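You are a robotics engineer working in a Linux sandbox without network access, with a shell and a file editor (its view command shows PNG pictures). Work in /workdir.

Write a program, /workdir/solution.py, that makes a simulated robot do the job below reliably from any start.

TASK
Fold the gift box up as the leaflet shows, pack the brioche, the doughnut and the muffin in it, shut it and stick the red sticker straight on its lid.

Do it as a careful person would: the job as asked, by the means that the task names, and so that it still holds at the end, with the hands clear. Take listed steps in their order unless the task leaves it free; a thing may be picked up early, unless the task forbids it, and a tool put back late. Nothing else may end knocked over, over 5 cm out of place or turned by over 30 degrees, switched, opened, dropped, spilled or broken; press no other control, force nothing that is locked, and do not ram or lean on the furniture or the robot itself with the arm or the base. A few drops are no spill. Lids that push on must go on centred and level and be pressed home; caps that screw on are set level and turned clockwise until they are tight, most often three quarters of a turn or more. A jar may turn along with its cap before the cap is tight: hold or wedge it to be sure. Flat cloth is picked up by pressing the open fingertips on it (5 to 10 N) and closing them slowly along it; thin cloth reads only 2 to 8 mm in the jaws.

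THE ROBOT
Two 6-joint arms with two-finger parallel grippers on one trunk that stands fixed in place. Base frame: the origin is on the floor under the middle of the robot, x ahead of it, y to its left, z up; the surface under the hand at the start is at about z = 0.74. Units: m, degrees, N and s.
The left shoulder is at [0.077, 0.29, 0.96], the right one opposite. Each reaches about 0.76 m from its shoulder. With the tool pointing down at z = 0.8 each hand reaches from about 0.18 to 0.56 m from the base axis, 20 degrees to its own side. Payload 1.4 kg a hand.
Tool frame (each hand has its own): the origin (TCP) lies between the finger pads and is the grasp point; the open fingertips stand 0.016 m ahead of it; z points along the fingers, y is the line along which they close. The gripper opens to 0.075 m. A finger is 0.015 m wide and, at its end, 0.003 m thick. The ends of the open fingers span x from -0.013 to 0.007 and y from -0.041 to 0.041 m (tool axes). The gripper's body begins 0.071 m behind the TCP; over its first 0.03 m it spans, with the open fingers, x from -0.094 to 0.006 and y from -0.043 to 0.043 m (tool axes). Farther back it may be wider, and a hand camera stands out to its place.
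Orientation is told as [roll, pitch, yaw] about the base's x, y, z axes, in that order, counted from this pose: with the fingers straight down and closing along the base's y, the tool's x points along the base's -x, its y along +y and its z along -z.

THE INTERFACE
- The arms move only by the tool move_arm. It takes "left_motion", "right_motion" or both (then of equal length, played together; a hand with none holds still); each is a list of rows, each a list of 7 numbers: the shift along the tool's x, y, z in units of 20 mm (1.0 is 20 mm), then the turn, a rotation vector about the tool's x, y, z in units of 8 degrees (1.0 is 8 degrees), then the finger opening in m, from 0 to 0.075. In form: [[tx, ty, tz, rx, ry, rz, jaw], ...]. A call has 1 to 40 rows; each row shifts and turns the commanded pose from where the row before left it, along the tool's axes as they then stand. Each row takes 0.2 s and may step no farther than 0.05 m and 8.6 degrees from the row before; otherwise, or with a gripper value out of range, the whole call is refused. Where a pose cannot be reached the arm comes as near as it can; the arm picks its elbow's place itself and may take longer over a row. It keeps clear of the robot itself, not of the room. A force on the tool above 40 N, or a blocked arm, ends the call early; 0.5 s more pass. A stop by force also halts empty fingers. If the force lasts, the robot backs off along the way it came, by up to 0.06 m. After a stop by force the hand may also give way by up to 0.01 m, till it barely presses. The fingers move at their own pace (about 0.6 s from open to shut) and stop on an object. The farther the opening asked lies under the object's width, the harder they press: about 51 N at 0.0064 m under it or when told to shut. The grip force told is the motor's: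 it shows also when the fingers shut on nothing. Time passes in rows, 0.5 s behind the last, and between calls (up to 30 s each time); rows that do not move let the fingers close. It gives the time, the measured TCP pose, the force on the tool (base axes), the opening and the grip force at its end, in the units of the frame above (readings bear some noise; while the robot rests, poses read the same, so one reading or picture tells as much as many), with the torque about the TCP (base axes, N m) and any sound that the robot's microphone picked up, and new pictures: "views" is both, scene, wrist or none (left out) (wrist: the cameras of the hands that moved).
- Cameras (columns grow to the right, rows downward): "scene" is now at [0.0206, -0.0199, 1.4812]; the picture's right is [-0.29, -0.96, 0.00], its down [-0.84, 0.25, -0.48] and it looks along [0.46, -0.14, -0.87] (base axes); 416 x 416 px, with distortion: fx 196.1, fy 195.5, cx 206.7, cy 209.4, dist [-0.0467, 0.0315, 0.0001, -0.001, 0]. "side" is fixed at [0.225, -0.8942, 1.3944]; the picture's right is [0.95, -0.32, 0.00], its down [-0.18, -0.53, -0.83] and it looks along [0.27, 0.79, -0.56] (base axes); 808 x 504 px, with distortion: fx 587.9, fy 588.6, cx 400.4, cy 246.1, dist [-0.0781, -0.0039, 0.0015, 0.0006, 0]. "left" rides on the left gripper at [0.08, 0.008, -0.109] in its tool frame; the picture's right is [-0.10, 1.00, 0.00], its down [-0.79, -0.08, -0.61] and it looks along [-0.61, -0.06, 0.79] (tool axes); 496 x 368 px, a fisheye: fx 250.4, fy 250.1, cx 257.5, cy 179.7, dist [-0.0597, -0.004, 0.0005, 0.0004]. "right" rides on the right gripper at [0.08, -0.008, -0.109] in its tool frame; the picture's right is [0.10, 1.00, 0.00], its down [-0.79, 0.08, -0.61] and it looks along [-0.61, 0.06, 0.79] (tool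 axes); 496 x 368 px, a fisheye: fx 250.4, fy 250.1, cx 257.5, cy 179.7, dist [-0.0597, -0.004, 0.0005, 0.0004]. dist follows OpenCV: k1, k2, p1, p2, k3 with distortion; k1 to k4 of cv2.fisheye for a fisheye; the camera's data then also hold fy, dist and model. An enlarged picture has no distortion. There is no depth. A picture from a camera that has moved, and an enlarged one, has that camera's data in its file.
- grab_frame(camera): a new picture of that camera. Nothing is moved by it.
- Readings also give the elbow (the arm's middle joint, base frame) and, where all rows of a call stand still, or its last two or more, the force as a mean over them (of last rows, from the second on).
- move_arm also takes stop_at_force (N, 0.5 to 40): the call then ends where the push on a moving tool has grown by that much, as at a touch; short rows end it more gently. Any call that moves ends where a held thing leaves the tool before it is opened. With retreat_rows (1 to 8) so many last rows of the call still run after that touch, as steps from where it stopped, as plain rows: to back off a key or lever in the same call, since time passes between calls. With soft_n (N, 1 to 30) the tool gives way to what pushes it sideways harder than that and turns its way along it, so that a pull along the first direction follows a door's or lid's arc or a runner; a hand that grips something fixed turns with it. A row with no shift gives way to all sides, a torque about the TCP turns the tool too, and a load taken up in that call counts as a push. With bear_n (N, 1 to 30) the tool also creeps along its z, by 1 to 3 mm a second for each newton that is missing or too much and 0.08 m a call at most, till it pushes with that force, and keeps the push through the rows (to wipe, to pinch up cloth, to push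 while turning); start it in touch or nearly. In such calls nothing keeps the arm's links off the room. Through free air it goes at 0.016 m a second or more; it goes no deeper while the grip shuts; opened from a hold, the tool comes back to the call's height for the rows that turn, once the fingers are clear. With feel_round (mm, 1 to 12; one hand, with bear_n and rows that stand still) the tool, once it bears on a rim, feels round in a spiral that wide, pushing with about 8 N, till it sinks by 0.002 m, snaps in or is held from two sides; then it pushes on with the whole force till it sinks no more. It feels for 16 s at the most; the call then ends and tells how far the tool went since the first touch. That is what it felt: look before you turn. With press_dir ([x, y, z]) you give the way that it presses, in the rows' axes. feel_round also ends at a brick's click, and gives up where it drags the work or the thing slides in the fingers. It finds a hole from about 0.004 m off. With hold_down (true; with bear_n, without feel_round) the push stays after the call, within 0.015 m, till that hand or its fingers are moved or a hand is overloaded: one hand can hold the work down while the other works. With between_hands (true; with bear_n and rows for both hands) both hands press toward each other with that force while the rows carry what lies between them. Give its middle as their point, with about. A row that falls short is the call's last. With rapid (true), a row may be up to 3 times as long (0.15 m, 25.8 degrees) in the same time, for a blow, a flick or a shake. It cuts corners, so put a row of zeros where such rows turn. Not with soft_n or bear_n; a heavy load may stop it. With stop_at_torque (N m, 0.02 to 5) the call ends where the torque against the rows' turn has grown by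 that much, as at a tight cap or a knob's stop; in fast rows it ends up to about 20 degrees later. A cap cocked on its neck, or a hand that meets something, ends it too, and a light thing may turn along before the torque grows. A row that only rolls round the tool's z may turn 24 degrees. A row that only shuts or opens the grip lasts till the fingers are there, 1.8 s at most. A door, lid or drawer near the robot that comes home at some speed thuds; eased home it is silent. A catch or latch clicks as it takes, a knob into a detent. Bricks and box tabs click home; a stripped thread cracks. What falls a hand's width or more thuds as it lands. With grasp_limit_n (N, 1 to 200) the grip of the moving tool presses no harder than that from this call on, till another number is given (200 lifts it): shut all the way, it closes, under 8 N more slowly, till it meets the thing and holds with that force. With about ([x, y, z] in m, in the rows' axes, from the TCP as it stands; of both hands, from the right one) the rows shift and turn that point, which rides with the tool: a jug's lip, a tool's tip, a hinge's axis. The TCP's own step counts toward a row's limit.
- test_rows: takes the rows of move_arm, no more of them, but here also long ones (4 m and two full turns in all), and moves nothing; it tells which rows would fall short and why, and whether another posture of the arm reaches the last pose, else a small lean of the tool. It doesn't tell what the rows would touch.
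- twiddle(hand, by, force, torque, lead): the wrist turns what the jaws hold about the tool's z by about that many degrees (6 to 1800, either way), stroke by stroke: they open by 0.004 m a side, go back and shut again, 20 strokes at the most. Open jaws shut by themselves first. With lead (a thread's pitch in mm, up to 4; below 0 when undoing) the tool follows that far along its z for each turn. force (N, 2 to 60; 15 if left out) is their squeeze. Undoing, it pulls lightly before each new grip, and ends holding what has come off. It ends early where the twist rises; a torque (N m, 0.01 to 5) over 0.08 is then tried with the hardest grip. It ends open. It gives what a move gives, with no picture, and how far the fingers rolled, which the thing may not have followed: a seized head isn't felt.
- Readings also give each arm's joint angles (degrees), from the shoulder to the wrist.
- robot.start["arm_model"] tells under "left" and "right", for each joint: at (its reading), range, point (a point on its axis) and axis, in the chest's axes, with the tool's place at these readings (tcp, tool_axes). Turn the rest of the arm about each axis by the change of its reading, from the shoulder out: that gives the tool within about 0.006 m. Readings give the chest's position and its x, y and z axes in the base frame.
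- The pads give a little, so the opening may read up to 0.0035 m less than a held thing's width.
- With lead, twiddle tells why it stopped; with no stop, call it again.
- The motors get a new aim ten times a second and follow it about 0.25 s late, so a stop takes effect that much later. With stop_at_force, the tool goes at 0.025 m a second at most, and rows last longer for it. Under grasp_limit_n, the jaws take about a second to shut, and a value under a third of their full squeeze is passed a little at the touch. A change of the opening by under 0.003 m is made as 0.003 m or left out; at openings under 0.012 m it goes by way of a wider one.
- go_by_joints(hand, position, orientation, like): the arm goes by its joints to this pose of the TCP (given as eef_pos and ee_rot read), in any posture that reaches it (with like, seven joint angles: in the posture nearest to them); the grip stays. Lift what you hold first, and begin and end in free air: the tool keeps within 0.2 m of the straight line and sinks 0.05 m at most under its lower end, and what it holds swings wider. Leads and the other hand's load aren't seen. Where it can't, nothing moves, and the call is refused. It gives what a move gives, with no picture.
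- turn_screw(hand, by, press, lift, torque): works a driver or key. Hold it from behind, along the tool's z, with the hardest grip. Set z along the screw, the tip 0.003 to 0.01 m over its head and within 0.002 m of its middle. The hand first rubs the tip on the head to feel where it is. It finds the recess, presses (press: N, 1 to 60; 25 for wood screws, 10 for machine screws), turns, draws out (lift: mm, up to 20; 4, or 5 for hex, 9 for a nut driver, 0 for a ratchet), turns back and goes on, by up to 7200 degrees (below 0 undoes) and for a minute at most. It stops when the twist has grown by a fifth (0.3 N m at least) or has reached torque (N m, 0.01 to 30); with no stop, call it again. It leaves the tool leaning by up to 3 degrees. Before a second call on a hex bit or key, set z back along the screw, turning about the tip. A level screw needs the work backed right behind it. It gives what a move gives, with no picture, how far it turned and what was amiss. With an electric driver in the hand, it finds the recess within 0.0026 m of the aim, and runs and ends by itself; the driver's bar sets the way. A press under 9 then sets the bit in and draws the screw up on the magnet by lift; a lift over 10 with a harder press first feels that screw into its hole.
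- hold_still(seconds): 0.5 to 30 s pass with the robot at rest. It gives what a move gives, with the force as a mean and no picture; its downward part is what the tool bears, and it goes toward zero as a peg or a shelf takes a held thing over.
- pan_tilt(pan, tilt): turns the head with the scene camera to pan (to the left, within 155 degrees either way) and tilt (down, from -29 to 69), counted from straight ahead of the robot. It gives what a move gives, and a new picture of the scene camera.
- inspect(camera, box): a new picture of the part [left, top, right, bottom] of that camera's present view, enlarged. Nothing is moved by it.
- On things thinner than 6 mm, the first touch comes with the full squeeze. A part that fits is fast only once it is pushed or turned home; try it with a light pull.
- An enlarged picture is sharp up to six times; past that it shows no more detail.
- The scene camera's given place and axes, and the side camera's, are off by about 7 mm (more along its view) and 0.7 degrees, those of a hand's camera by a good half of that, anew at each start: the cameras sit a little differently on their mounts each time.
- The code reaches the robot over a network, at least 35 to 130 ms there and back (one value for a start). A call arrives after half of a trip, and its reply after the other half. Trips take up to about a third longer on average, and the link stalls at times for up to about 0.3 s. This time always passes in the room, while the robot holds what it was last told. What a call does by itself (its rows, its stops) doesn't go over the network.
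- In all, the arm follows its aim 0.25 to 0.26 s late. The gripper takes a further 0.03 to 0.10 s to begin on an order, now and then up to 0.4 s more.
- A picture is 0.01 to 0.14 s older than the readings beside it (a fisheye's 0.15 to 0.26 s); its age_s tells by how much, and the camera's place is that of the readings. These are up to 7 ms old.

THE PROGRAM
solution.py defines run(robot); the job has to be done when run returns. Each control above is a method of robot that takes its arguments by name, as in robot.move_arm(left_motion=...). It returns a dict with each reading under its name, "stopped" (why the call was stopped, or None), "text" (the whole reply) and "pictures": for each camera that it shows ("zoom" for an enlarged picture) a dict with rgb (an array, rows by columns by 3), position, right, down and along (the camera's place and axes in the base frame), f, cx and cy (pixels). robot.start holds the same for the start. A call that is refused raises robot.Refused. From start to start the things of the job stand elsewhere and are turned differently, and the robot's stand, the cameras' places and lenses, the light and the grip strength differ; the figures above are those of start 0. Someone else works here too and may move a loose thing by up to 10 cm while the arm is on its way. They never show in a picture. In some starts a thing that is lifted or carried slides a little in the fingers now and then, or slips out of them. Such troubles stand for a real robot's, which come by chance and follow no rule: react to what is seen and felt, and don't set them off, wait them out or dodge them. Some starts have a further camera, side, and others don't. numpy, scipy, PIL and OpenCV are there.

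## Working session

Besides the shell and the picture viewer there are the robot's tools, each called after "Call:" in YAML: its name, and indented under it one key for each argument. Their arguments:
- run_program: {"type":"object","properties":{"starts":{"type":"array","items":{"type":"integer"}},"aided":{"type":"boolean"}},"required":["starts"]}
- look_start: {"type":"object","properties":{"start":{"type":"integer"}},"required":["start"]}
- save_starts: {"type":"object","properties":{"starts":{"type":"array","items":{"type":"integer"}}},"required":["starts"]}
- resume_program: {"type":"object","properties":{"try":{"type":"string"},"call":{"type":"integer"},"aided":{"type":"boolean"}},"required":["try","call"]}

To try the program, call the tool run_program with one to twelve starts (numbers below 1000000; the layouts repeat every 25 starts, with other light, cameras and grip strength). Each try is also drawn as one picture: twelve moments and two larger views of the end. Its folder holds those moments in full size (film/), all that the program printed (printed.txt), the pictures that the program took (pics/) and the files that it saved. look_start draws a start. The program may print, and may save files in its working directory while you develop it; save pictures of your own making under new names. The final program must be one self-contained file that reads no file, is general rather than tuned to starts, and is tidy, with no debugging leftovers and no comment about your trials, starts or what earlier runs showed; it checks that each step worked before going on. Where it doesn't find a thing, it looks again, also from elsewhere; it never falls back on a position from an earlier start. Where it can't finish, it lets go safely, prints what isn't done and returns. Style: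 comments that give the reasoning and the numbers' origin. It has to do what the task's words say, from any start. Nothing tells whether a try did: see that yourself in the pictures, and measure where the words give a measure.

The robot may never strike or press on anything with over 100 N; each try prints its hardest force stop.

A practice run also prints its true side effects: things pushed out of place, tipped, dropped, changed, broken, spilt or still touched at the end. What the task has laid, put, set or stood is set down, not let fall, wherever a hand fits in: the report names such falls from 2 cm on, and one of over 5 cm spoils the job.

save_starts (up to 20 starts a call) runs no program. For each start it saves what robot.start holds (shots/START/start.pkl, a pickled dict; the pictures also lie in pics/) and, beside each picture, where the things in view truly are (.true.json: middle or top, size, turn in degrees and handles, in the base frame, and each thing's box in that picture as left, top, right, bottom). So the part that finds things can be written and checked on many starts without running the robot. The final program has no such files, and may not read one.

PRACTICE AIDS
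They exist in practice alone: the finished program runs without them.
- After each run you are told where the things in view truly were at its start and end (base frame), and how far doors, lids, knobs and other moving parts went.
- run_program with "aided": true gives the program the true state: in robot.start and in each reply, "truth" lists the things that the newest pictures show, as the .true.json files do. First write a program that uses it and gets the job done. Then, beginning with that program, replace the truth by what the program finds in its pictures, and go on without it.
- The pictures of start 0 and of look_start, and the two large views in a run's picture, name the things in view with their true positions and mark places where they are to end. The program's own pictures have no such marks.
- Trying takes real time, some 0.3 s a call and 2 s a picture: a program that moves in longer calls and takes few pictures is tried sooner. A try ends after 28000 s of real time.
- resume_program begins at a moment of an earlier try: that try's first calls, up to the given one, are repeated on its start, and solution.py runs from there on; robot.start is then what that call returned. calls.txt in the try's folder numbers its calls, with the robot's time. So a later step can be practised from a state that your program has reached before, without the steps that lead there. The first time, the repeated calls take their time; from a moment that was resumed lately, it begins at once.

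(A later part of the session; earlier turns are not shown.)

```bash
cd /workdir; cat src/c_hand.py src/c_station.py src/d_fold.py
```

```text
# ---------------------------------------------------------------- moving a hand

class Aim:
    """A true pose of the TCP, the opening, and the force and torque that the hand is to exert."""

    def __init__(self, p, R, jaw, wrench=np.zeros(6)):
        self.p, self.R, self.jaw, self.wrench = p, R, jaw, wrench

    def moved(self, shift):
        return Aim(self.p + shift, self.R, self.jaw)

    def backed(self, distance):
        return self.moved(-distance * self.R[:, 2])

    def pushing(self, force):
        return Aim(self.p, self.R, self.jaw, np.r_[force, 0, 0, 0])

    def carried(self, box, moved_box):
        """The same hold on a box that has moved."""
        R = moved_box.R @ box.R.T
        return Aim(moved_box.p + R @ (self.p - box.p), R @ self.R, self.jaw)

    def opened(self, jaw):
        return Aim(self.p, self.R, jaw, self.wrench)


def fingertip(jaw, finger):
    """The end of the +y or -y finger's inner face (0: midway), in the tool's axes."""
    return vec(0.001, finger * jaw / 2, 0.016)


def aim(box, tip, R, jaw, finger=0, push=(0, 0, 0), at=None):
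    """The aim that puts a fingertip at tip and pushes there (or at another point). Places and the
    opening are in mm, the push in N, all in the box's axes."""
    R, force = box.R @ R, box.R @ np.asarray(push, float)
    p = box.world(tip) - R @ fingertip(jaw / 1000, finger)
    lever = box.world(tip if at is None else at) - p
    return Aim(p, R, jaw / 1000, np.r_[force, np.cross(lever, force)])


def between(p0, R0, p1, R1, step, degrees):
    """Evenly spaced poses from the first (left out) to the second."""
    swing = rotvec(R0.T @ R1)
    count = int(max(np.linalg.norm(p1 - p0) / step, np.degrees(np.linalg.norm(swing)) / degrees)) + 1
    return [(p0 + (p1 - p0) * k, R0 @ turn(swing * k)) for k in np.arange(1, count + 1) / count]


class Hand:
    """One arm. It makes up for the soft joints and for the gap between reading and truth."""

    def __init__(self, job, side):
        self.job, self.side = job, side
        self.name = SIDE_NAME[side][1:]
        self.command = self.reading()
        self.jaw = float(np.clip(self.width(), 0, 0.075))
        self.limit = 200
        self.lag = np.zeros(6)
        # What the camera has shown of the reading's error: six joint offsets, then a shift and turn.
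        self.error = np.zeros(12)
        self.doubt = np.diag(np.r_[[0.02] * 6, [0.006] * 3, [0.012] * 3]**2)
        self.mount = np.eye(3), np.zeros(3)
        self.goal = Aim(*self.pose(), self.jaw)

    def value(self, key):
        return self.job.state[f"{self.name}_{key}"]

    def reading(self):
        R = Rotation.from_euler("xyz", self.value("ee_rot"), degrees=True).as_matrix()
        return vec(*self.value("eef_pos")), R @ np.diag([-1, 1, -1])

    def q(self):
        return np.delete(self.value("joint angles"), 2)

    def width(self):
        return self.value("gripper_width")

    def force(self):
        return vec(*self.value("contact_force"))

    def error_map(self, q):
        return np.hstack([jacobian(self.side, q), np.eye(6)])

    def pose(self):
        p, R = self.reading()
        twist = self.error_map(self.q()) @ self.error
        return p + twist[:3], turn(twist[3:]) @ R

    def tip(self, finger=0):
        """Where a fingertip is, in mm in the box's axes."""
        p, R = self.pose()
        return self.job.box.local(p + R @ fingertip(self.width(), finger))

    def joints_for(self, goal):
        """The joint readings at which the tool is truly at the goal."""
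        q = joints(self.side, goal.p, goal.R)
        for _ in range(2):
            if np.isnan(q).any():
                break
            twist = self.error_map(q) @ self.error
            q = joints(self.side, goal.p - twist[:3], turn(-twist[3:]) @ goal.R)
        if joint_margin(q) < -8:
            raise Trouble(f"the {self.name} hand cannot reach")
        return q

    def command_for(self, goal):
        q = self.joints_for(goal)
        return self.within_range(q + wind_up(self.side, q, goal.wrench) + self.lag)

    def within_range(self, q):
        return forward(self.side, np.clip(q, JOINT_RANGE[:, 0] + [1, 1, -6, 1, 1, 1], JOINT_RANGE[:, 1] - 1))[:2]

    def rows_to(self, goal, step, degrees):
        """The rows from the present command to a goal, in a straight line as far as the joints allow."""
        poses = [self.command]
        for pose in between(*self.command, *self.command_for(goal), step, degrees):
            q = joints(self.side, *pose)
            poses += between(*poses[-1], *(self.within_range(q) if -50 < joint_margin(q) < 1 else pose), 0.049, 8.5)
        openings = np.linspace(self.jaw, goal.jaw, len(poses))[1:]
        self.command, self.jaw, self.goal = poses[-1], goal.jaw, goal
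        return [[*(p1 - p) @ R / 0.02, *np.degrees(rotvec(R.T @ R1)) / 8, opening]
                for (p, R), (p1, R1), opening in zip(poses, poses[1:], openings)]

    def move(self, *goals, **manner):
        self.job.move({self: goals}, **manner)

    def restart(self):
        """After a call that ended early, the next rows count from where the hand is."""
        self.command, self.lag = self.reading(), np.zeros(6)
        self.goal = Aim(*self.pose(), self.jaw)

    def grip(self, jaw, limit=200):
        """Moves the fingers alone and waits for them; the opening is in mm."""
        goal, self.limit, self.jaw = self.goal.opened(jaw / 1000), limit, jaw / 1000
        if self.job.send({self: [[0] * 6 + [self.jaw]]}) is not None:
            self.move(goal)
        self.goal = goal
        return self.width() * 1000

    def catch_up(self, held=(), most=1.5):
        """Adds to the coming commands what friction or a load keeps the joints from doing, up to
        so many degrees. What lies along a held direction is left alone. Returns the miss."""
        p, R = self.pose()
        miss = self.goal.p - p
        for direction in held:
            miss = miss - direction * (direction @ miss)
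        change = np.linalg.solve(jacobian(self.side, self.q()), np.r_[miss, rotvec(self.goal.R @ R.T)])
        self.lag = np.clip(self.lag + np.degrees(change), -most, most)
        return np.linalg.norm(miss)

    def settle(self, held=(), most=1.5, tolerance=0.0015, rounds=3):
        for _ in range(rounds):
            if self.catch_up(held, most) < tolerance:
                break
            self.move(self.goal)

    def travel(self, goal):
        """Goes by the joints to a goal in free air, by a detour where something is in the way."""
        self.lag = np.zeros(6)
        start, end = joints(self.side, *self.pose()), joints(self.side, goal.p, goal.R)
        if joint_margin(end) < -8:
            raise Trouble(f"the {self.name} hand cannot reach")
        start = self.q() if np.isnan(start).any() else start
        room, jaw = self.job.room(self), max(self.jaw, goal.jaw)

        def path(*stops):
            legs = []
            for a, b in zip(stops, stops[1:]):
                legs.append(np.linspace(a, b, int(np.abs(b - a).max() / 4) + 2)[1:])
            return np.vstack(legs)

        def risk(q):
            # Whatever is nearer than 25 mm counts, the more the nearer.
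            return np.sum(np.maximum(0.025 - room.clearance(self.side, q, jaw), 0)**2) * 1e4

        def via(q, shift):
            p, R, _ = forward(self.side, q)
            return joints(self.side, p + shift, R)

        best = path(start, end)
        cost = risk(best) + 0.05 * len(best)
        if risk(best) > 0.3:
            shifts = [vec(x, self.side * y, z) for x in (0, -0.07) for y in (0, 0.08) for z in (0, 0.05, 0.11)]
            starts, ends = [[v for v in (via(q, s) for s in shifts) if joint_margin(v) > -5] for q in (start, end)]
            for a in starts:
                for b in ends:
                    detour = path(start, a, b, end)
                    if 0.05 * len(detour) < cost and (total := risk(detour) + 0.05 * len(detour)) < cost:
                        best, cost = detour, total
        # Rows are thinned out to the longest that the robot takes, with some reserve.
        goals, last = [], self.pose()
        for p, R in zip(*forward(self.side, best)[:2]):
            if np.linalg.norm(p - last[0]) > 0.025 or np.linalg.norm(rotvec(last[1].T @ R)) > 0.07:
                goals.append(Aim(p, R, goal.jaw))
                last = p, R
        self.move(*goals, goal, step=0.048, degrees=8.4)


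def plate_gap(points):
    """The robot keeps its hands off the plate under its shoulders: x < 0.167, z from 0.78 to 0.86."""
    outside = np.abs(points - vec(0, 0, 0.821)) - vec(0.167, 0.435, 0.041)
    return np.linalg.norm(np.maximum(outside, 0), axis=-1)


class Room:
    """What a hand must keep clear of: the table, the robot's own plate, and points on things."""

    def __init__(self, points, balls=None):
        self.tree, self.balls = cKDTree(points), balls

    def clearance(self, side, q, jaw, table=True):
        centres, radii = arm_balls(side, q, jaw)
        centres = np.nan_to_num(centres)
        gap = self.tree.query(centres, distance_upper_bound=0.08)[0]
        if table:
            gap = np.minimum(gap, centres[..., 2] - TABLE)
        gap = np.minimum(gap, plate_gap(centres))
        if self.balls is not None:
            others, sizes = self.balls
            apart = np.linalg.norm(centres[..., None, :] - others, axis=-1) - sizes
            gap = np.minimum(gap, apart.min(-1))
        return (gap - radii).min(-1)


# ---------------------------------------------------------------- where on the table to work

ORIGIN = Box(np.eye(3), vec(0, 0, TABLE))


def ease(side, q, jaw, room):
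    """The margin, in degrees, with which a hand takes postures. A millimetre of room counts as a degree."""
    margin = joint_margin(q)
    reached = margin > -8
    margin[reached] = np.minimum(margin[reached], room.clearance(side, q[reached], jaw, table=False) * 1000)
    return margin


def find_station(box, aims, outline, things, edge, turns=np.arange(-75, 76, 7.5)):
    """The place for the box, not far from where it is, at which the hands reach all the aims
    with ease while the outline (mm, box's axes) is clear of things and the base is on the table.
    Returns the place and its cost."""
    x, y, angle = (a.ravel() for a in np.meshgrid(np.arange(0.27, 0.52, 0.01), np.arange(-0.2, 0.201, 0.015), turns))
    R = np.concatenate([turn(np.outer(np.radians(angle), W)), box.R[None]])
    p = np.vstack([np.c_[x, y, x * 0 + TABLE], box.p])
    margin, room = np.full(len(p), 18.0), Room(things)
    for side, goal in aims:
        good = margin > -8
        q = joints(side, p[good] + R[good] @ (goal.p - ORIGIN.p), R[good] @ goal.R)
        margin[good] = np.minimum(margin[good], ease(side, q, goal.jaw, room))
        if goal.wrench.any():
            # The robot refuses a command that would meet its plate, even if the hand never gets there.
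            wrench = np.hstack([R[good] @ goal.wrench[:3], R[good] @ goal.wrench[3:]])
            centres, radii = arm_balls(side, q + wind_up(side, q, wrench), goal.jaw)
            margin[good] = np.fmin(margin[good], (plate_gap(centres) - radii).min(-1) * 1000)
    R, p, margin = R[margin > -8], p[margin > -8], margin[margin > -8]
    if not len(p):
        return box, np.inf
    corners = p[:, None] + np.einsum("nij,kj->nki", R, [(u, v, 0) for u in (-0.052, 0.052) for v in (-0.116, 0.116)])
    overhang = np.maximum(edge + 0.01 - corners[..., 0].min(1), 0)
    gap = cKDTree(things[:, :2]).query((p[:, None] + np.einsum("nij,kj->nki", R, outline / 1000))[..., :2])[0].min(1)
    way = np.linalg.norm(p - box.p, axis=1) + 0.15 * np.linalg.norm(rotvec(R @ box.R.T), axis=1)
    cost = (18 - margin)**2 / 20 + (np.maximum(0.03 - gap, 0) * 1000)**2 / 30 + overhang * 400 + way * 15 + 4 * (way > 0)
    best = np.argmin(cost)
    return Box(R[best], p[best], box.angles), cost[best]


# ---------------------------------------------------------------- the moves, as aims in the box's axes

def pinch_aim(box, side, roll, press):
    """One fingertip presses on the base while the other pad carries the front wall's edge up."""
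    now = box.angles["front"]
    inner = 70 - 56.2 * cos(now)
    # The edge keeps its place on the pad, since the pad's friction is far above the wall's slope.
    angle = roll + np.degrees(np.arcsin(min(0.95, sin(now) + inner / 56.2 * sin(roll))))
    jaw = inner * cos(roll) + 56.2 * cos(angle - roll)
    R = tool(sin(roll) * U + cos(roll) * W, side * U)
    return aim(box, (inner - 52, 35 * side, 1.5), R, jaw, side, -press * W)


def tipping_aim(box, side, tip_up, front, depth=32, jaw=0, press=0):
    """The front wall so many mm deep in the jaws, while the base is tipped up about the back crease."""
    hinge, tipped = 52 * U, rot(V, tip_up)
    R = tipped @ rot(V, front) @ tool(-cos(38) * U + sin(38) * side * V, side * W)
    tip = hinge + tipped @ (box.on("front", depth - 108, 100 * side, front=front) - hinge)
    return aim(box, tip, R, jaw, 0, -press * W, at=hinge + 30 * U + 90 * side * V)


def pin_aim(box, side, u, force):
    """Shut fingers press the side of the blank on the table, leaning out of the front wall's way."""
    return aim(box, (u, 98 * side, 1.5), tool(W + 0.5 * side * V, -side * U), 0, 0, -force * W)


class Folding:
    def approach(self, hand, goal, *hinges, back=0.03):
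        """Travels to just short of the goal, checks there where the hand truly is, and goes on."""
        hand.travel(goal.backed(back))
        self.look(hand, *hinges)

    def press(self, hand, goal):
        self.approach(hand, goal, back=0.025)
        hand.move(goal.backed(0.006))
        hand.settle()
        hand.move(goal.backed(0), goal, step=0.01)
        self.note("pressed", hand)

    def station(self, aims, outline):
        return find_station(self.box, aims, outline[::7], self.obstacles(), self.edge)

    def carry(self, hand, target, lift=0.004):
        """Takes the box, which the hand holds, to another place."""
        box, held = self.box, hand.goal
        if np.allclose(target.p, box.p) and np.allclose(target.R, box.R):
            return
        places = [(box.p, box.R)] + between(box.p, box.R, target.p, target.R, 0.02, 5)
        hand.move(*[held.carried(box, Box(R, p + lift * W)) for p, R in places], held.carried(box, target))
        hand.settle([W])
        self.box = Box(target.R, target.p, box.angles)
        print("carried to", target.p * 1000, heading(target.R))

    def lift_front(self, hand):
        box, side = self.box, hand.side
        flat = box.angles["front"] < 4
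        closed = pinch_aim(box, side, 0, 0)
        start = closed.moved(-0.0025 * box.R[:, 0]).opened(0.075)
        self.approach(hand, start)
        hand.move(start.backed(0.008))
        hand.settle()
        self.look(hand)
        tips = box.local(start.p) - 16 * W
        hand.move(aim(box, tips, box.R.T @ start.R, 75, 0, -24 * W, at=tips + (15 if flat else 33) * U), step=0.01)
        hand.grip(0, 9)
        self.note("shut", hand)
        hand.move(*[pinch_aim(box, side, roll, 22).opened(0) for roll in np.linspace(0, 22 if flat else 26, 7)[1:]], step=0.01)
        self.note("rolled", hand)
        if not flat:
            self.call("hold_still", seconds=2)
        hand.jaw = min(0.075, hand.width() + 0.003)
        hand.move(hand.goal.moved(0.005 * W).opened(hand.jaw), start.moved(0.05 * W + 0.005 * box.R[:, 0]))

    def slide(self, target):
        """Drags the flat blank towards a place under a fingertip of each hand, by 50 degrees at most."""
        box, room = self.box, Room(self.obstacles())
        swing = np.clip(wrap(heading(target.R) - heading(box.R)), -50, 50)
        places = [(box.p, box.R)] + between(box.p, box.R, target.p, rot(W, swing) @ box.R, 0.012, 4)
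        p, R = (np.array(column) for column in zip(*places))

        def presses(side, spot, lean):
            tips = p + R @ vec(*spot, 1.5) / 1000
            axes = tool(W + lean * unit(vec(0.06, 0.3 * side, TABLE) - tips.mean(0)), rot(W, 20 * side) @ V)
            # The soft arm has to be told of the table's friction, or it would stay 20 mm behind.
            pushes = [-6 * W] + [-6 * W + 4 * unit(b - a + 1e-9) for a, b in zip(tips, tips[1:])]
            lever = axes @ fingertip(0, 0)
            path = [Aim(tip - lever, axes, 0, np.r_[push, np.cross(lever, push)]) for tip, push in zip(tips, pushes)]
            return path, min(15, ease(side, joints(side, tips - lever, axes), 0, room).min()) - 8 * lean

        def merit(pair):
            (left, left_ease), (right, right_ease) = pair
            apart = min(a.p[1] - b.p[1] for a, b in zip(left, right))
            return min(left_ease, right_ease, (apart - 0.19) * 300) + 10 * np.linalg.norm(left[0].p - right[0].p)

        # A big panel would spread the push to its corners, where the table's friction has more lever.
        spots = [(u, k * v) for u, v in ((-78, 135), (78, 135), (0, 145), (0, 203), (165, 128)) for k in (1, -1)]
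        options = [[presses(side, spot, lean) for spot in spots for lean in (0.15, 0.4, 0.7)] for side in self.hands]
        best = max(((left, right) for left in options[0] for right in options[1]), key=merit)
        paths = {hand: path for hand, (path, _) in zip(self.hands.values(), best)}
        print("spots", [box.local(path[0].p) for path in paths.values()], merit(best))
        for hand, path in paths.items():
            self.approach(hand, path[0], back=0.015)
            hand.move(path[0].backed(0.008))
            hand.settle()
        self.move({hand: [path[0].backed(0), *path] for hand, path in paths.items()}, step=0.015)
        self.box = Box(R[-1], p[-1], box.angles)
        for hand in paths:
            self.note("slid", hand)
        self.move({hand: [path[-1].moved(0.04 * W)] for hand, path in paths.items()}, step=0.015)

    def raise_walls(self):
        def aims(side):
            return [(side, pinch_aim(ORIGIN, side, 22, 0)), (side, tipping_aim(ORIGIN, side, 0, 66, jaw=62).backed(0.03)),
                    (side, tipping_aim(ORIGIN, side, 78, 26)), (side, tipping_aim(ORIGIN, side, 55, 0, 74, 75)),
                    (-side, pin_aim(ORIGIN, -side, 84, 0))]

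        outline = (ORIGIN.surface() - ORIGIN.p) * 1000
        for _ in range(5):
            (target, cost), side = min(((self.station(aims(side), outline), side) for side in (1, -1)), key=lambda x: x[0][1])
            print("station", side, target.p * 1000, heading(target.R), cost)
            if np.allclose(target.p, self.box.p):
                break
            self.slide(target)
            self.survey()
        hand = self.hands[side]
        self.park(self.hands[-side])
        for _ in range(8):
            if self.box.angles["front"] > 26:
                break
            self.lift_front(hand)
            self.note("rest")
            self.survey()
        self.park(hand)
        return hand

    def fold_back(self, hand):
        box, side, other = self.box, hand.side, self.hands[-hand.side]
        at = lambda *args, **more: tipping_aim(box, side, *args, **more)
        self.press(other, pin_aim(box, -side, 84, 12))
        start = at(0, 66, jaw=62).moved(box.R @ vec(-0.004, 0, -0.002))
        self.approach(hand, start)
        hand.move(start)
        hand.settle()
        self.note("open", hand)
        hand.move(at(0, 66), step=0.002, grip=15)
        hand.grip(0)
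        self.note("grasped", hand)
        hand.move(at(12, 66), at(28, 57), at(45, 46), at(62, 36), at(78, 26), step=0.015)
        hand.settle(most=3)
        self.call("hold_still", seconds=3)
        self.note("first", hand)
        self.snap()
        hand.lag = np.zeros(6)
        hand.move(at(60, 30), at(42, 33))
        hand.grip(75)
        self.note("open", hand)
        hand.move(at(55, 0, 74, 75), step=0.015)
        hand.settle()
        self.note("deep", hand)
        self.snap()
        hand.grip(0, 15)
        self.note("shut", hand)
        hand.move(at(70, 0, 74), grip=200)
        self.note("70", hand)
        other.move(other.goal.backed(0.03), step=0.015)
        self.box = Box(box.R @ rot(V, 70), box.world(52 * U - 52 * rot(V, 70) @ U), {"back": 70})
        self.park(other)
        self.box = box
        hand.move(at(88, 0, 74))
        lying = Box(rot(V, 90), vec(0.052, 0, 0.052), {"back": 90})
        aims = [(side, tipping_aim(ORIGIN, side, k, 0, 74)) for k in (88, 153)]
        self.carry(hand, self.station(aims, lying.surface() * 1000)[0])
        self.note("carried", hand)
        box = self.box
        hand.move(at(95, 0, 74, press=6), at(120, 0, 74, press=6), at(140, 0, 74, press=8), at(151, 0, 74, press=9))
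        self.note("147", hand)
        hand.settle([W], 5, 0.004, 1)
        self.call("hold_still", seconds=6)
        self.note("held", hand)
        self.snap()
        hand.lag = np.zeros(6)
        hand.move(at(120, 0, 74, press=4), at(90, 0, 74, press=1))
        self.note("90", hand)
        hand.grip(60)
        self.note("open", hand)
        self.snap()
        hand.move(at(88, 15, 32, 60), step=0.015)
        hand.grip(0)
        self.note("shallow", hand)
        aims = [(side, tipping_aim(ORIGIN, side, *angles)) for angles in ((88, 0), (0, 88), (0, 136))]
        self.carry(hand, self.station(aims, lying.surface() * 1000)[0])
        box = self.box
        hand.move(at(60, 30), at(30, 60), at(0, 88, press=3), step=0.02)
        hand.settle([W])
        box.angles.update(front=88, back=70)
        self.note("down", hand)
```

```bash
cd /workdir; cat src/d_sides.py
```

```text
def leaning(side, outward, forward=0):
    """Tool axes with the jaws along the box's u and the camera inward; the hand leans out to its
    side, and toward the lid, by so many degrees."""
    return rot(V, forward) @ rot(U, -side * outward) @ tool(W, -side * U)


def hold_aim(box, side, front, jaw=0, press=0):
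    """The upright front wall in the jaws, 30 mm deep, on the hand's own side."""
    R = rot(V, front - 90) @ rot(U, -side * 25) @ tool(W, side * U)
    return aim(box, box.on("front", -78, 55 * side, front=front), R, jaw, 0, -press * W)


def ear_aim(box, side, wall, angle, off=5, force=0):
    """Shut fingers on the outside of an ear, 34 mm from its crease. At the back ear the hand leans
    out round the lid's wing, and then away from the lid."""
    name, end = f"{wall}_ear{SIDE_NAME[side]}", 1 if wall == "back" else -1
    height = np.interp(angle, (40, 130), (30, 15))
    tip, onward = (box.on(name, end * (52 + height), 147.5 * side, lift, **{name: angle}) for lift in (-off, 1 - off))
    if wall == "back":
        R = leaning(side, np.interp(angle, (40, 110), (38, 20)), np.interp(angle, (10, 100), (0, -23)))
    else:
        R = leaning(side, 22, np.interp(angle, (60, 145), (-12, 4)))
    return aim(box, tip, R, 0, 0, force * (onward - tip))


def nudge_aim(box, side, back, off=5):
    """Shut fingers behind the top of the open lid."""
    return aim(box, box.on("tuck", 238, 70 * side, -off, back=back, lid=0, tuck=0), leaning(side, 25), 0)


def flap_aim(box, side, v, z, lean, jaw=0, push=(0, 0, 0)):
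    """The outer fingertip at a place beside the box, with the jaws across the side wall."""
    R = rot(U, -side * lean) @ rot(V, -25) @ tool(W, V)
    return aim(box, (-15, v * side, z), R, jaw, side, vec(*push) * (1, side, 1))


class Sides:
    def set_front(self, hand):
        """Turns the front wall, which the hand holds, well past upright, and lets it spring back."""
        box, side = self.box, hand.side
        at = lambda *args, **more: tipping_aim(box, side, 0, *args, **more)
        hand.move(at(100, press=5), at(118, press=6), at(136, press=7))
        hand.settle([W], 4, 0.003, 1)
        self.call("hold_still", seconds=5)
        self.note("over", hand)
        hand.lag = np.zeros(6)
        hand.move(at(110, press=4), at(82, press=1))
        hand.grip(40)
        hand.move(hand.goal.moved(0.045 * W))
        box.angles.update(front=80, back=63)
        self.note("front set", hand)
        self.hold(hand)

    def hold(self, hand):
        box, side = self.box, hand.side
        self.approach(hand, hold_aim(box, side, 87, 40), "front", back=0.045)
        hand.move(hold_aim(box, side, 87, 40))
        hand.settle()
        if hand.grip(0) < 0.2:
            print("empty?")
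        box.angles["front"] = 87
        self.note("holding", hand)

    def fold_ear(self, hand, wall):
        box, side = self.box, hand.side
        name = f"{wall}_ear{SIDE_NAME[side]}"
        start = ear_aim(box, side, wall, 0, 16)
        self.approach(hand, start, "back", back=0.04)
        start = ear_aim(box, side, wall, 0, 16)
        hand.move(start)
        hand.settle()
        goals = []
        for angle in np.linspace(10, 150, 11):
            # The push on the back ear first draws its wall upright and in the end leans it back.
            box.angles["back"] = np.interp(angle, (10, 40, 100, 150), (78, 86, 86, 80)) if wall == "back" else box.angles["back"]
            goals.append(ear_aim(box, side, wall, angle, force=0.5 + angle / 120))
        hand.move(*goals, step=0.012)
        hand.settle()
        self.call("hold_still", seconds=4)
        self.note(name, hand)
        hand.lag = np.zeros(6)
        hand.move(*[ear_aim(box, side, wall, angle) for angle in (130, 110, 90, 70)], step=0.015)
        hand.move(hand.goal.backed(0.05))
        box.angles[name] = 88
        self.note("rest", hand)

    def draw_lid(self, hand):
        """The lid's weight has opened the back wall, whose ear would then prop up the side's top."""
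        box, side = self.box, hand.side
        start = nudge_aim(box, side, box.angles["back"], 22)
        hand.travel(start.moved(0.04 * W))
        hand.move(start, *[nudge_aim(box, side, k) for k in (85, 92, 100)], step=0.012)
        hand.settle()
        self.note("drawn", hand)
        hand.move(nudge_aim(box, side, 83, 12), nudge_aim(box, side, 83, 12).moved(0.04 * W), step=0.012)
        box.angles.update(back=83, lid=6)
        self.note("rest", hand)

    def roll_side(self, hand):
        box, side, holder = self.box, hand.side, self.hands[-hand.side]
        at = lambda *args, **more: flap_aim(box, side, *args, **more)
        clicks = self.clicks
        held, pivot, R = holder.goal, box.world((0, -116 * side, 0)), rot(box.R[:, 0], 7 * side)
        self.approach(hand, at(255, 16, 50), back=0.02)
        holder.move(held.carried(box, Box(R @ box.R, pivot + R @ (box.p - pivot))))
        holder.settle([W], 3)
        hand.move(at(255, 14, 50))
        hand.settle()
        self.note("rolled", holder)
        hand.move(at(200, 14, 50), step=0.015)
        holder.lag = np.zeros(6)
        holder.move(held, held, held, held.pushing(-18 * W))
        self.note("under", hand)
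        hand.move(at(180, 34, 50), at(174, 38, 50, 48), at(151, 42, 52, 48), step=0.008)
        self.note("up", hand)
        hand.move(at(120, 42, 52, 48, (0, -2, 0)), step=0.008)
        self.note("in", hand)
        hand.move(*[at(119, 42, lean, 40 + lean / 6, (0, -1.5, -1)) for lean in (38, 25, 12, 0)], degrees=4)
        hand.settle()
        self.note("over", hand)
        self.lock_side(hand, clicks)

    def lock_side(self, hand, clicks):
        box, side = self.box, hand.side
        at = lambda *args, **more: flap_aim(box, side, *args, **more)
        hand.move(at(118, 38, 0, 32), at(118, 30, 0, 26), at(118, 15, 0, 26), step=0.005)
        self.note("low", hand)
        hand.grip(0, 30)
        self.note("squeezed", hand)
        hand.grip(12)
        hand.move(at(118, 32, 0, 12))
        self.note("up", hand)
        hand.grip(0, 15)
        for z, force in ((30, 8), (26, 14), (22, 16), (20, 19), (18, 22)):
            if self.clicks >= clicks + 2:
                break
            hand.move(at(113.5, z, 0, 0, (0, 0, -force)), step=0.01)
            self.note("pushed", hand)
        self.leave_side(hand)

    def leave_side(self, hand):
        box, side = self.box, hand.side
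        hand.move(hand.goal.backed(0))
        hand.grip(30)
        self.note("open", hand)
        hand.move(hand.goal.moved(0.07 * W))
        self.note("rest", hand)
        box.angles.update({name + SIDE_NAME[side]: 90 for name in ("outer", "top", "inner", "front_ear", "back_ear")})

    def let_go(self, hand):
        hand.lag = np.zeros(6)
        hand.move(hand.goal.backed(0))
        hand.grip(40)
        hand.move(hand.goal.backed(0.045))

    def build_side(self, hand, box_open=True):
        side, holder = hand.side, self.hands[-hand.side]
        upright = Box(ORIGIN.R, ORIGIN.p, {**self.box.angles, "back": 85})
        aims = [(side, ear_aim(upright, side, wall, angle)) for wall in ("back", "front") for angle in (0, 80, 150)]
        aims += [(side, flap_aim(upright, side, *place)) for place in ((272, 28, 50), (255, 14, 50), (120, 42, 50), (117, 14, 0, 0, (0, 0, -20)))]
        aims += [(side, nudge_aim(upright, side, 75, 22).moved(0.04 * W))]
        aims += [(-side, hold_aim(upright, -side, 87))]
        self.park(hand)
        target, cost = self.station(aims, (upright.surface() - ORIGIN.p) * 1000)
        print("station", cost)
        self.carry(holder, target)
        holder.move(holder.goal.pushing(-18 * W))
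        self.survey()
        for wall in ("back", "front"):
            self.fold_ear(hand, wall)
        self.check("ears")
        if box_open:
            self.draw_lid(hand)
        self.roll_side(hand)
```

```bash
cd /workdir; cat src/d_top.py src/e_job.py
```

```text
def across(side, outward, forward=0):
    """Like leaning, but with the camera outward."""
    return rot(V, forward) @ rot(U, -side * outward) @ tool(W, side * U)


def pastry_aim(place, yaw, height=0, jaw=34):
    """The hand round a pastry. It leans by 35 degrees, which keeps it clear of the open lid."""
    return Aim(vec(*place[:2], TABLE + 0.021 + height / 1000), rot(W, yaw) @ rot(V, -35) @ tool(W, V), jaw / 1000)


def tuck_aim(box, side, angle, jaw=0, press=0):
    """The tuck flap 25 mm deep in the jaws."""
    tip = box.on("tuck", 235, 30 * side, tuck=angle)
    return aim(box, tip, across(side, 20, 90 - box.angles["back"] - box.angles["lid"] - angle), jaw,
               0, -press * W, at=box.on("lid", 209.3, 30 * side))


def wing_aim(box, side, angle, off=3):
    """The front finger on the outside of a wing, and the rear finger behind the lid."""
    name = "wing" + SIDE_NAME[side]
    tip = box.on(name, 160, 143 * side, -off, **{name: angle})
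    jaw = box.on("lid", 160, 0)[0] - tip[0] + np.interp(angle, (90, 140), (12, 4))
    return aim(box, tip, leaning(side, 52), np.clip(jaw, 20, 70), side)


def fork_aim(box, side, lid, tuck, press=0, off=1, gap=0):
    """The corner between lid and tuck in the fork of the fingers: the front fingertip is off the
    tuck by so many mm, and the rear one off the lid by the gap."""
    lean, angles = np.clip(lid - 33, -12, 24), {"lid": lid, "tuck": tuck}
    tip = box.on("tuck", 241, 20 * side, -off, **angles)
    face, behind = (box.on("lid", 209.3, 0, lift, **angles) for lift in (-0.75, -1.75))
    jaw = (behind - face) @ (face - tip) / ((behind - face) @ rot(V, -lean) @ U)
    return aim(box, tip, across(side, 5, -lean), jaw + gap, -side, -press * W)


def lid_aim(box, side, lid, press=0):
    """The rear finger on the lid, and the front finger clear of the box."""
    lean = np.interp(lid, (70, 90), (36, 20))
    return aim(box, box.on("lid", 180, 20 * side, -1, lid=lid), across(side, 5, -lean), 52, side, -press * W)


class Lid:
    def best_yaw(self, hand, *places):
        room, yaws = self.room(hand), np.arange(-120, 46, 15)
        goals = [pastry_aim(place, yaw, height) for yaw in yaws for place in places for height in (12, 70)]
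        q = joints(hand.side, np.array([goal.p for goal in goals]), np.array([goal.R for goal in goals]))
        return yaws[np.argmax(np.minimum(ease(hand.side, q, 0.07, room), 20).reshape(len(yaws), -1).min(1) - np.abs(yaws + 15) / 20)]

    def take(self, hand, name, *later):
        place = vec(*self.things[name]["centre"])
        self.skip = name
        yaw = self.best_yaw(hand, place, *later)
        hand.travel(pastry_aim(place, yaw, 60, 72))
        self.hand_view(hand)
        hand.move(pastry_aim(place, yaw, 15, 72))
        hand.settle()
        hand.move(pastry_aim(place, yaw, 0, 72), step=0.015)
        hand.settle()
        hand.grip(34, 4)
        self.note(f"taken {yaw} f={hand.value('grasp_force')}", hand)
        hand.move(pastry_aim(place, yaw, 18), step=0.01)
        print(name, (vec(*self.things[name]["centre"]) - hand.pose()[0]) * 1000, hand.value('grasp_force'))
        return place, yaw

    def set_down(self, hand, place, yaw, floor=0):
        hand.move(pastry_aim(place, yaw, floor + 12), step=0.02)
        hand.settle()
        hand.move(pastry_aim(place, yaw, floor), step=0.008)
        self.note(f"put f={hand.value('grasp_force')}", hand)
        print(self.skip, (vec(*self.things[self.skip]["centre"]) - hand.pose()[0]) * 1000)
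        hand.grip(58, 4)
        hand.move(pastry_aim(place, yaw, 70, 58), step=0.02)
        self.skip = None

    def shift(self, name, target):
        hand = self.hands[1]
        place, yaw = self.take(hand, name, target)
        hand.move(pastry_aim(target, yaw, 18))
        self.set_down(hand, target, yaw)

    def pack(self, name, v):
        hand, box = self.hands[1], self.box
        place, yaw = self.take(hand, name)
        hand.move(pastry_aim(place, yaw, 48))
        yaw, slot = heading(box.R), box.world((-5, v, 0))
        hand.travel(pastry_aim(box.world((-25, 170, 0)), yaw, 66))
        hand.move(pastry_aim(box.world((-15, v, 0)), yaw, 68))
        self.look(hand)
        self.set_down(hand, slot, yaw, 1.5)
        self.note("packed", hand)

    def bend_tuck(self, hand):
        box, side = self.box, hand.side
        self.approach(hand, tuck_aim(box, side, 0, 50), "lid", back=0.045)
        hand.move(tuck_aim(box, side, 0, 50))
        hand.settle()
        hand.grip(0)
        self.note("pinched", hand)
        hand.move(*[tuck_aim(box, side, angle, press=6) for angle in np.linspace(0, 84, 11)])
        hand.settle()
        self.call("hold_still", seconds=3)
        self.note("bent", hand)
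        hand.lag = np.zeros(6)
        hand.move(*[tuck_aim(box, side, angle, press=press) for angle, press in ((68, 5), (56, 3), (45, 0))])
        hand.grip(30)
        hand.move(hand.goal.backed(0.04))
        box.angles["tuck"] = 45
        self.note("rest", hand)

    def bend_wing(self, hand):
        box, side = self.box, hand.side
        name = "wing" + SIDE_NAME[side]
        at = lambda *args: wing_aim(box, side, *args)
        self.approach(hand, at(box.angles[name], 20), "lid", name, back=0.035)
        start = box.angles[name]
        hand.move(at(start, 20))
        hand.settle()
        hand.move(*[at(angle) for angle in (*np.arange(start, 90, 12), 100, 113, 126, 140)], step=0.012)
        hand.grip(0, 15)
        self.call("hold_still", seconds=0.5)
        self.note("squeezed", hand)
        hand.move(*[at(angle) for angle in (140, 120, 100, 80)], at(80).backed(0.045), step=0.015)
        box.angles[name] = 95
        self.note("rest", hand)

    def shut(self, hand):
        box, side = self.box, hand.side
        at = lambda *args, **more: fork_aim(box, side, *args, **more)
        self.approach(hand, at(box.angles["lid"], box.angles["tuck"], gap=15), "lid", "tuck", back=0.04)
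        lid, tuck = box.angles["lid"], box.angles["tuck"]
        print("seen", lid, tuck)
        hand.move(at(lid, tuck, gap=15).moved(0.015 * W))
        hand.settle()
        hand.move(*[at(lid, angle, angle / 40, gap=12) for angle in np.linspace(tuck, 95, 5)], step=0.01)
        self.note("95", hand)
        hand.move(at(lid, 106, 3, gap=4), at(lid, 114, 3), step=0.01)
        self.note("114", hand)
        hand.move(*[at(angle, 114, 3) for angle in np.linspace(lid, 28, 5)], step=0.012)
        self.note("28", hand)
        hand.grip(hand.jaw * 1000 - 5)
        self.note("squeezed", hand)
        box.angles.update(lid=31, tuck=116)
        self.look(hand, "lid", "tuck")
        print("seen", box.angles["lid"], box.angles["tuck"])
        # From here on the hand turns with the lid, so that the fingertips need not slide.
        held, hinge, start = hand.goal, box.world(box.on("lid", 107.8, 0)), box.angles["lid"]
        for part in (np.linspace(start, 54, 5)[1:], (60, 66, 70)):
            swings = [rot(box.R[:, 1], start - angle) for angle in part]
            hand.move(*[Aim(hinge + R @ (held.p - hinge), R @ held.R, held.jaw).pushing(-2 * W) for R in swings], step=0.012)
            self.note(part[-1], hand)
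        hand.move(lid_aim(box, side, 72, 1), step=0.008)
        self.note("72", hand)
        hand.move(lid_aim(box, side, 80, 1), lid_aim(box, side, 90, 3), step=0.008)
        self.call("hold_still", seconds=6)
        self.note("90", hand)
        hand.move(lid_aim(box, side, 90).moved(0.06 * W), step=0.012)
        box.angles.update(lid=90, tuck=88)
        self.note("rest", hand)


# ---------------------------------------------------------------- the job

class Job(Folding, Sides, Lid):
    def __init__(self, robot):
        self.robot, self.state = robot, robot.start
        self.hands = {side: Hand(self, side) for side in (1, -1)}
        self.box, self.pastries, self.feeder = None, [], None
        self.clicks = self.jolts = 0

    def call(self, name, **arguments):
        reply = getattr(self.robot, name)(**arguments)
        if "left_eef_pos" in reply:
            self.state = reply
        self.clicks += "".join(re.findall(r"heard: (.*)", reply["text"])).count("click")
        return reply

    def move(self, goals, step=0.03, degrees=7.5, grip=None):
        """Takes one hand or both through their goals, in step. grip limits the squeeze."""
        before = {hand: (hand.command, hand.jaw, hand.goal) for hand in goals}
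        rows, ends = {hand: [] for hand in goals}, []
        try:
            for stage in zip(*goals.values()):
                for hand, goal in zip(goals, stage):
                    rows[hand] += hand.rows_to(goal, step, degrees)
                ends.append(max(map(len, rows.values())))
                for hand in goals:
                    rows[hand] += [[0] * 6 + [hand.jaw]] * (ends[-1] - len(rows[hand]))
        except Trouble:
            for hand in goals:
                hand.command, hand.jaw, hand.goal = before[hand]
            raise
        for hand in goals:
            hand.limit = grip or hand.limit
        for start in range(0, ends[-1], 40):
            row = self.send({hand: rows[hand][start:start + 40] for hand in goals})
            if row is not None:
                stage = np.searchsorted(ends, start + row, "right")
                return self.move({hand: path[stage:] for hand, path in goals.items()}, step, degrees)

    def send(self, rows):
        """Plays rows. Returns the row from which they have to be played again, if any."""
        motions = {hand.name + "_motion": np.array(part).tolist() for hand, part in rows.items()}
        reply = self.call("move_arm", grasp_limit_n=max(hand.limit for hand in rows), **motions)
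        why = reply["stopped"] or "".join(re.findall(r".*out of reach.*", reply["text"]))
        if not why:
            self.jolts = 0
            return None
        row = int(re.search(r"row (\d+)", why).group(1)) - 1
        for hand, part in rows.items():
            hand.jaw = part[row][6]
            hand.restart()
        # Neither a panel that slides between the fingers nor a jolt to the holding hand is a reason to give up.
        self.jolts += 1
        harmless = "left the tool" in why or not any(f"{hand.name} hand" in why for hand in rows)
        if self.jolts > 6 or not harmless:
            raise Trouble(f"an arm stopped: {why}")
        for hand in set(self.hands.values()) - set(rows):
            if f"{hand.name} hand" in why:
                goal = hand.goal
                hand.restart()
                hand.move(goal)
        return row

    def balls(self):
        """Both arms as balls, a little smaller than for keeping clear, to tell what they hide."""
        arms = [arm_balls(side, joints(side, *hand.pose()), hand.width()) for side, hand in self.hands.items()]
        return np.vstack([centres for centres, _ in arms]), np.hstack([radii for _, radii in arms])

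    def hand_view(self, hand, crop=None):
        """A picture of the hand's camera, in the tool's axes."""
        if crop is None:
            view = View(self.call("grab_frame", camera=hand.name)["pictures"][hand.name])
        else:
            view = View(self.call("inspect", camera=hand.name, box=[int(n) for n in crop])["pictures"]["zoom"])
        p, R = hand.reading()
        return view.move(R.T, -R.T @ p)

    def calibrate(self, hand):
        """Finds from the open fingertips, dark over the bright card, how the camera sits on the hand."""
        # The corner of each fingertip that stands out in the picture, in the tool's axes.
        tips = np.array([(0.0055, k * (hand.width() / 2 + 0.0015), 0.016) for k in (-1, 1)])
        column, row = self.hand_view(hand).project(tips.mean(0))
        view = self.hand_view(hand, (column - 100, row - 74, column + 100, row + 74))
        grey = cv2.GaussianBlur(view.rgb.max(2).astype(np.float32), (0, 0), 0.8)
        size, found = int(0.016 * view.focal[0] / 0.15), []
        for column, row in np.round(view.project(tips)).astype(int):
            left, top = max(0, column - size), max(0, row - size)
            patch = grey[top:row + int(1.5 * size), left:column + size]
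            bright, dark = np.percentile(patch[:size // 3], 30), np.percentile(patch[-size // 2:], 15)
            finger = (patch < min((bright + dark) / 2, 1.5 * dark + 15)).astype(np.uint8)
            _, labels, stats, _ = cv2.connectedComponentsWithStats(finger)
            rows, columns = np.nonzero(labels == 1 + np.argmax(stats[1:, 4]))
            found.append((left + columns[rows < rows.min() + size / 14].mean(), top + rows.min() - 0.5))
        rays, gap = view.rays(found), tips[1] - tips[0]
        normal = unit(np.cross(*rays))
        seen_gap = unit(gap - normal * (gap @ normal)) * np.linalg.norm(gap)
        depth = np.linalg.lstsq(np.c_[-rays[0], rays[1]], seen_gap, rcond=None)[0][0]
        R = turn(np.cross(unit(seen_gap), unit(gap)))
        hand.mount = R, tips[0] - R @ (view.p + depth * rays[0])

    def look(self, hand, *hinges):
        """Corrects where the hand is thought to be, and some hinges, by a picture of the box."""
        p, R = hand.pose()
        view = self.hand_view(hand).move(*hand.mount).move(R, p)
        H = hand.error_map(hand.q())
        doubt = hand.doubt + np.diag(np.r_[[0] * 6, [0.004] * 3, [0.01] * 3]**2)
        before = H @ doubt @ H.T
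        spreads = {name: 10 if name in hinges else 2 for name in HINGES}
        box, twist, after, share = fit_box(view, self.box, self.balls(), p, before, spreads)
        self.debug_look(hand, view, box, twist, after, share)
        if share < 0.3:
            raise Trouble(f"the {hand.name} camera does not find the box")
        gain = doubt @ H.T @ np.linalg.inv(before)
        hand.error = hand.error - gain @ twist
        hand.doubt = doubt - gain @ (before - after[:6, :6]) @ gain.T
        self.box.angles.update({name: box.angles[name] for name in hinges})

    def room(self, hand):
        other = self.hands[-hand.side]
        centres, radii = arm_balls(other.side, other.q(), other.jaw)
        # The robot refuses to bring its arms within some 15 mm of each other.
        return Room(np.vstack([self.box.surface(), self.obstacles()]), (centres, radii + 0.015))

    def park(self, hand):
        hand.travel(Aim(vec(0.29, 0.36 * hand.side, 0.95), tool(W - 0.3 * U, V), hand.jaw))

    def obstacles(self):
        return np.zeros((0, 3))
```

```bash
cd /workdir; cat dev/aid.py; cat dev/mk.sh dev/lg.sh dev/lg2.sh dev/ck.py; for f in e18 e19 e23 e24; do echo "--- $f"; cat dev/$f.py; done; nproc; free -g
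```

```text
# ================================================================ development aids
import builtins, pickle, traceback
np.set_printoptions(precision=1, suppress=True, linewidth=200)
_LOG = open('log.txt', 'w')
def print(*a, **k):
    builtins.print(*a, **k, file=_LOG); _LOG.flush()
TRUE = {'front': 'front wall', 'back': 'back wall', 'lid': 'lid', 'tuck': 'tuck flap'}
for _s in ('left', 'right'):
    for _k, _n in dict(front_ear='front ear', back_ear='back ear', inner='inner wall', outer='outer wall', top='wall top', wing='lid wing').items():
        TRUE[f'{_k}_{_s}'] = f'{_s} {_n}'
def brief(angles, least=2.5):
    return ' '.join(f"{k.replace('_left','L').replace('_right','R').replace('front_ear','fe').replace('back_ear','be')}={v:.0f}" for k, v in angles.items() if abs(v) > least)
class Aided(Job):
    def __init__(self, robot):
        self.true, self.things, self.count, self.rec = {}, {}, 0, []
        super().__init__(robot); self.absorb(robot.start)
        if 'side' in robot.start.get('pictures', {}): self.side_camera = robot.start['pictures']['side']
    def absorb(self, reply):
        for t in reply.get('truth', []): self.things[t['name']] = t
        self.true = {k: self.things['gift box ' + n]['now'] for k, n in TRUE.items() if 'gift box ' + n in self.things}
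    def call(self, name, **k):
        r = super().call(name, **k); self.absorb(r); self.count += 1
        if r.get('stopped') or 'out of reach' in r['text'] or any(w in r['text'].lower() for w in ('sound', 'click', 'heard', 'thud', 'leant')):
            print('   !!', [l[:150] for l in r['text'].split('\n') if not l.startswith(('left_', 'right_', 'chest', 'head', 'clock', 'left joints', 'right joints', 'stops so far', 'truth'))][:3])
        return r
    def true_box(self):
        t = self.things['gift box']
        return Box(rot(W, t['yaw'] + 90), vec(*t['centre'][:2], TABLE), self.true)
    def survey(self, *a, **k):
        if self.box is not None: self.snap()
        self.box = self.true_box()
    @property
    def edge(self): return self.__dict__.setdefault('_edge', self.things['brioche']['centre'][0] - .095)
    def obstacles(self):
        t = self.things['red sticker']; Y = rot(W, t['yaw'] + 90)
        g = self.__dict__.setdefault('_g', np.mgrid[-.035:.11:.015, -.06:.061:.015, 0:.076:.025].reshape(3, -1).T @ Y.T + vec(*t['centre'][:2], TABLE))
        P = [vec(*self.things[n]['centre']) + vec(x, y, z) for n in ('brioche', 'doughnut', 'muffin') if n in self.things and n != self.__dict__.get('skip') for x, y in ((.032, 0), (-.032, 0), (0, .032), (0, -.032)) for z in (-.01, .022)]
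        return np.vstack([g, P, [(self.edge + .46 + z * .55, y, TABLE + z) for y in np.arange(-.4, .4, .015) for z in np.arange(0, .25, .02)]])
    def note(self, tag, h=None):
        t = self.things.get('gift box'); s = ''
        if h: s = f'err{(self.box.R.T @ (h.pose()[0] - h.goal.p) * 1000).round(0)} w={h.width() * 1000:.1f} F{(self.box.R.T @ h.force()).round(0)}'
        if t: s += f" box{self.box.local(vec(*t['centre'])).round(0)} {wrap(t['yaw'] + 90 - heading(self.box.R)):.0f} t{t['tilt']:.0f}"
        print(f"#{self.count} {self.state['clock']:.0f}", tag if isinstance(tag, str) else round(tag), s, brief(self.true), ' '.join('tab%s' % Box(ORIGIN.R, ORIGIN.p, self.true).on('inner' + n, 0, 233.2 * k)[1:] for k, n in SIDE_NAME.items() if self.true.get('inner' + n, 0) > 70)); self.check(None)
    def keep(self, kind, view, **k):
        self.rec.append(dict(kind=kind, count=self.count, data=view.data, p=view.p, R=view.R, balls=self.balls(), box=(self.box.R, self.box.p, dict(self.box.angles)), true=dict(self.true), tbox=self.things.get('gift box'), **k))
        pickle.dump(self.rec, open('rec.pkl', 'wb'))
    def debug_look(self, hand, view, box, twist, after, share):
        self.keep(hand.name, view, tcp=hand.pose()[0])
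        if share < .55 or np.abs(twist[:3]).max() > .006: print(f'   look {hand.name} share {share:.2f} d', -twist[:3] * 1000, -np.degrees(twist[3:]), 'sd', np.sqrt(np.diag(after)[:3]) * 1000, brief({k: box.angles[k] - self.true.get(k, 0) for k in HINGES}, 3))
    def snap(self, half=0.27):
        if not hasattr(self, 'wide'): self.wide = View(self.call('pan_tilt', pan=0, tilt=64)['pictures']['scene'])
        P = self.box.world((50, 0, 30)); c, r = self.wide.project(P); d = half * self.wide.focal[0] / np.linalg.norm(P - self.wide.p)
        self.keep('scene', View(self.call('inspect', camera='scene', box=[int(c - d), int(r - d), int(c + d), int(r + d)])['pictures']['zoom']))
    def side(self, half=0.25):
        v = View(self.side_camera); P = self.box.world((20, 0, 50)); c, r = v.project(P); d = half * v.focal[0] / np.linalg.norm(P - v.p)
        self.call('inspect', camera='side', box=[int(max(0, c - d)), int(max(0, r - .62 * d)), int(min(807, c + d)), int(min(503, r + .62 * d))])
    def check(self, tag=''):
        d = {k: v for k, v in self.__dict__.items() if k not in ('robot', 'hands', 'rec', 'box', 'wide')}
        d['state'] = {k: v for k, v in self.state.items() if k != 'pictures'}
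        pack = lambda v: ('@' + type(v).__name__, v.__dict__) if isinstance(v, (Aim, Box, View)) else v
        d['box'], d['wide'] = pack(self.box), pack(self.__dict__.get('wide'))
        hands = {s: {k: pack(v) for k, v in h.__dict__.items() if k != 'job'} for s, h in self.hands.items()}
        pickle.dump((d, hands), open(f'ck_{self.count}.pkl', 'wb')); tag is None or print('CHECKPOINT', self.count, tag)
    def restore(self, run, count):
        def unpack(v):
            if isinstance(v, tuple) and len(v) == 2 and isinstance(v[0], str) and v[0][0] == '@':
                o = object.__new__(globals()[v[0][1:]]); o.__dict__.update(v[1]); return o
            return v
        d, hands = pickle.load(open(f'/workdir/runs/{run}/ck_{count}.pkl', 'rb'))
        self.__dict__.update({k: unpack(v) for k, v in d.items() if v is not None})
        for s, h in hands.items(): self.hands[s].__dict__.update({k: unpack(v) for k, v in h.items()})
    def start_up(self):
        self.survey()
        for s, h in self.hands.items():
            self.park(self.hands[-s])
            h.travel(aim(self.box, (-10, 15 * s, 95), self.box.R.T @ tool(W - .2 * U, V), 75)); self.calibrate(h); self.look(h)
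def run(robot):
    j = Aided(robot)
    try: experiment(j, j.hands[1], j.hands[-1])
    except Exception: print(traceback.format_exc()[-450:]); j.note('X')
#!/bin/bash
cd /workdir; cat src/[a-z]_*.py dev/aid.py "$@" > solution.py; python3 -m py_compile solution.py
#!/bin/bash
cd /workdir; d=$(ls -d runs/* | tail -${1:-1} | head -1); echo $d; cut -c1-${2:-200} $d/log.txt
#!/bin/bash
/workdir/dev/lg.sh ${1:-1} 400 | sed -E 's/(fe|be|inner|outer|top)[LR]=(8[4-9]|9[0-5]) ?//g; s/tab\[[^]]*\] ?//g' | cut -c1-${2:-170}
import sys,pickle,glob
sys.path.insert(0,'/workdir')
exec(''.join(open(f).read() for f in sorted(glob.glob('/workdir/src/[a-z]_*.py'))))
np.set_printoptions(precision=1,suppress=True,linewidth=200)
def ck(run,n): return pickle.load(open(glob.glob(f'/workdir/runs/{run}*/ck_{n}.pkl')[0],'rb'))
--- e18
def experiment(j, L, R):
    j.start_up()
    h = j.raise_walls(); j.check('ladder')
    j.fold_back(h); j.side(); j.snap(); j.note('end'); j.check('back')
--- e19
def experiment(j, L, R):
    j.restore('028_start18', 172); j.survey()
    up = Box(ORIGIN.R, ORIGIN.p, j.box.angles)
    t, cost = j.station([(1, tipping_aim(ORIGIN, 1, 0, k)) for k in (88, 136)], (up.surface() - ORIGIN.p) * 1000); print(cost); j.carry(L, t)
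    j.set_front(L); j.snap(); j.check('front')
    j.build_side(R); j.side(); j.snap(); j.note('end')
--- e23
def experiment(j, L, R):
    j.restore('040_start18', 258)
    j.shift('muffin', vec(.545, .265)); j.shift('doughnut', vec(.475, .265)); j.shift('brioche', vec(.26, .27))
    j.build_side(L, False); j.note('sides'); j.park(L)
    up = Box(ORIGIN.R, ORIGIN.p, j.box.angles)
    aims = [(1, pastry_aim(up.world((-5, v, 0)), 0, z, 58)) for v in (-60, 60) for z in (0, 70)] + [(-1, tuck_aim(up, -1, t)) for t in (0, 80)] + [(-1, crease_aim(up, -1, 'tuck', 45, 20).backed(.035))]
    aims += [(s, crease_aim(up, s, 'wing' + SIDE_NAME[s], t)) for s in (1, -1) for t in (0, 140)]
    t, cost = j.station(aims, (up.surface() - ORIGIN.p) * 1000); print(cost); j.carry(R, t)
    j.let_go(R); j.park(R); j.survey()
    for n, v in (('brioche', -60), ('doughnut', 0), ('muffin', 60)):
        j.pack(n, v); print(n, j.box.local(vec(*j.things[n]['centre'])))
    j.park(L); j.survey(); j.note('packed')
    j.bend_tuck(R); j.survey(); j.crease(R, 'tuck', 45, 6); j.park(R); j.side(); j.survey(); j.note('tuck')
--- e24
def experiment(j, L, R):
    j.restore('046_start18', 478)
    j.shut(R); j.park(R); j.side(); j.survey(); j.note('end')
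2
               total        used        free      shared  buff/cache   available
Mem:               3           0           3           0           0           3
Swap:              0           0           0
```

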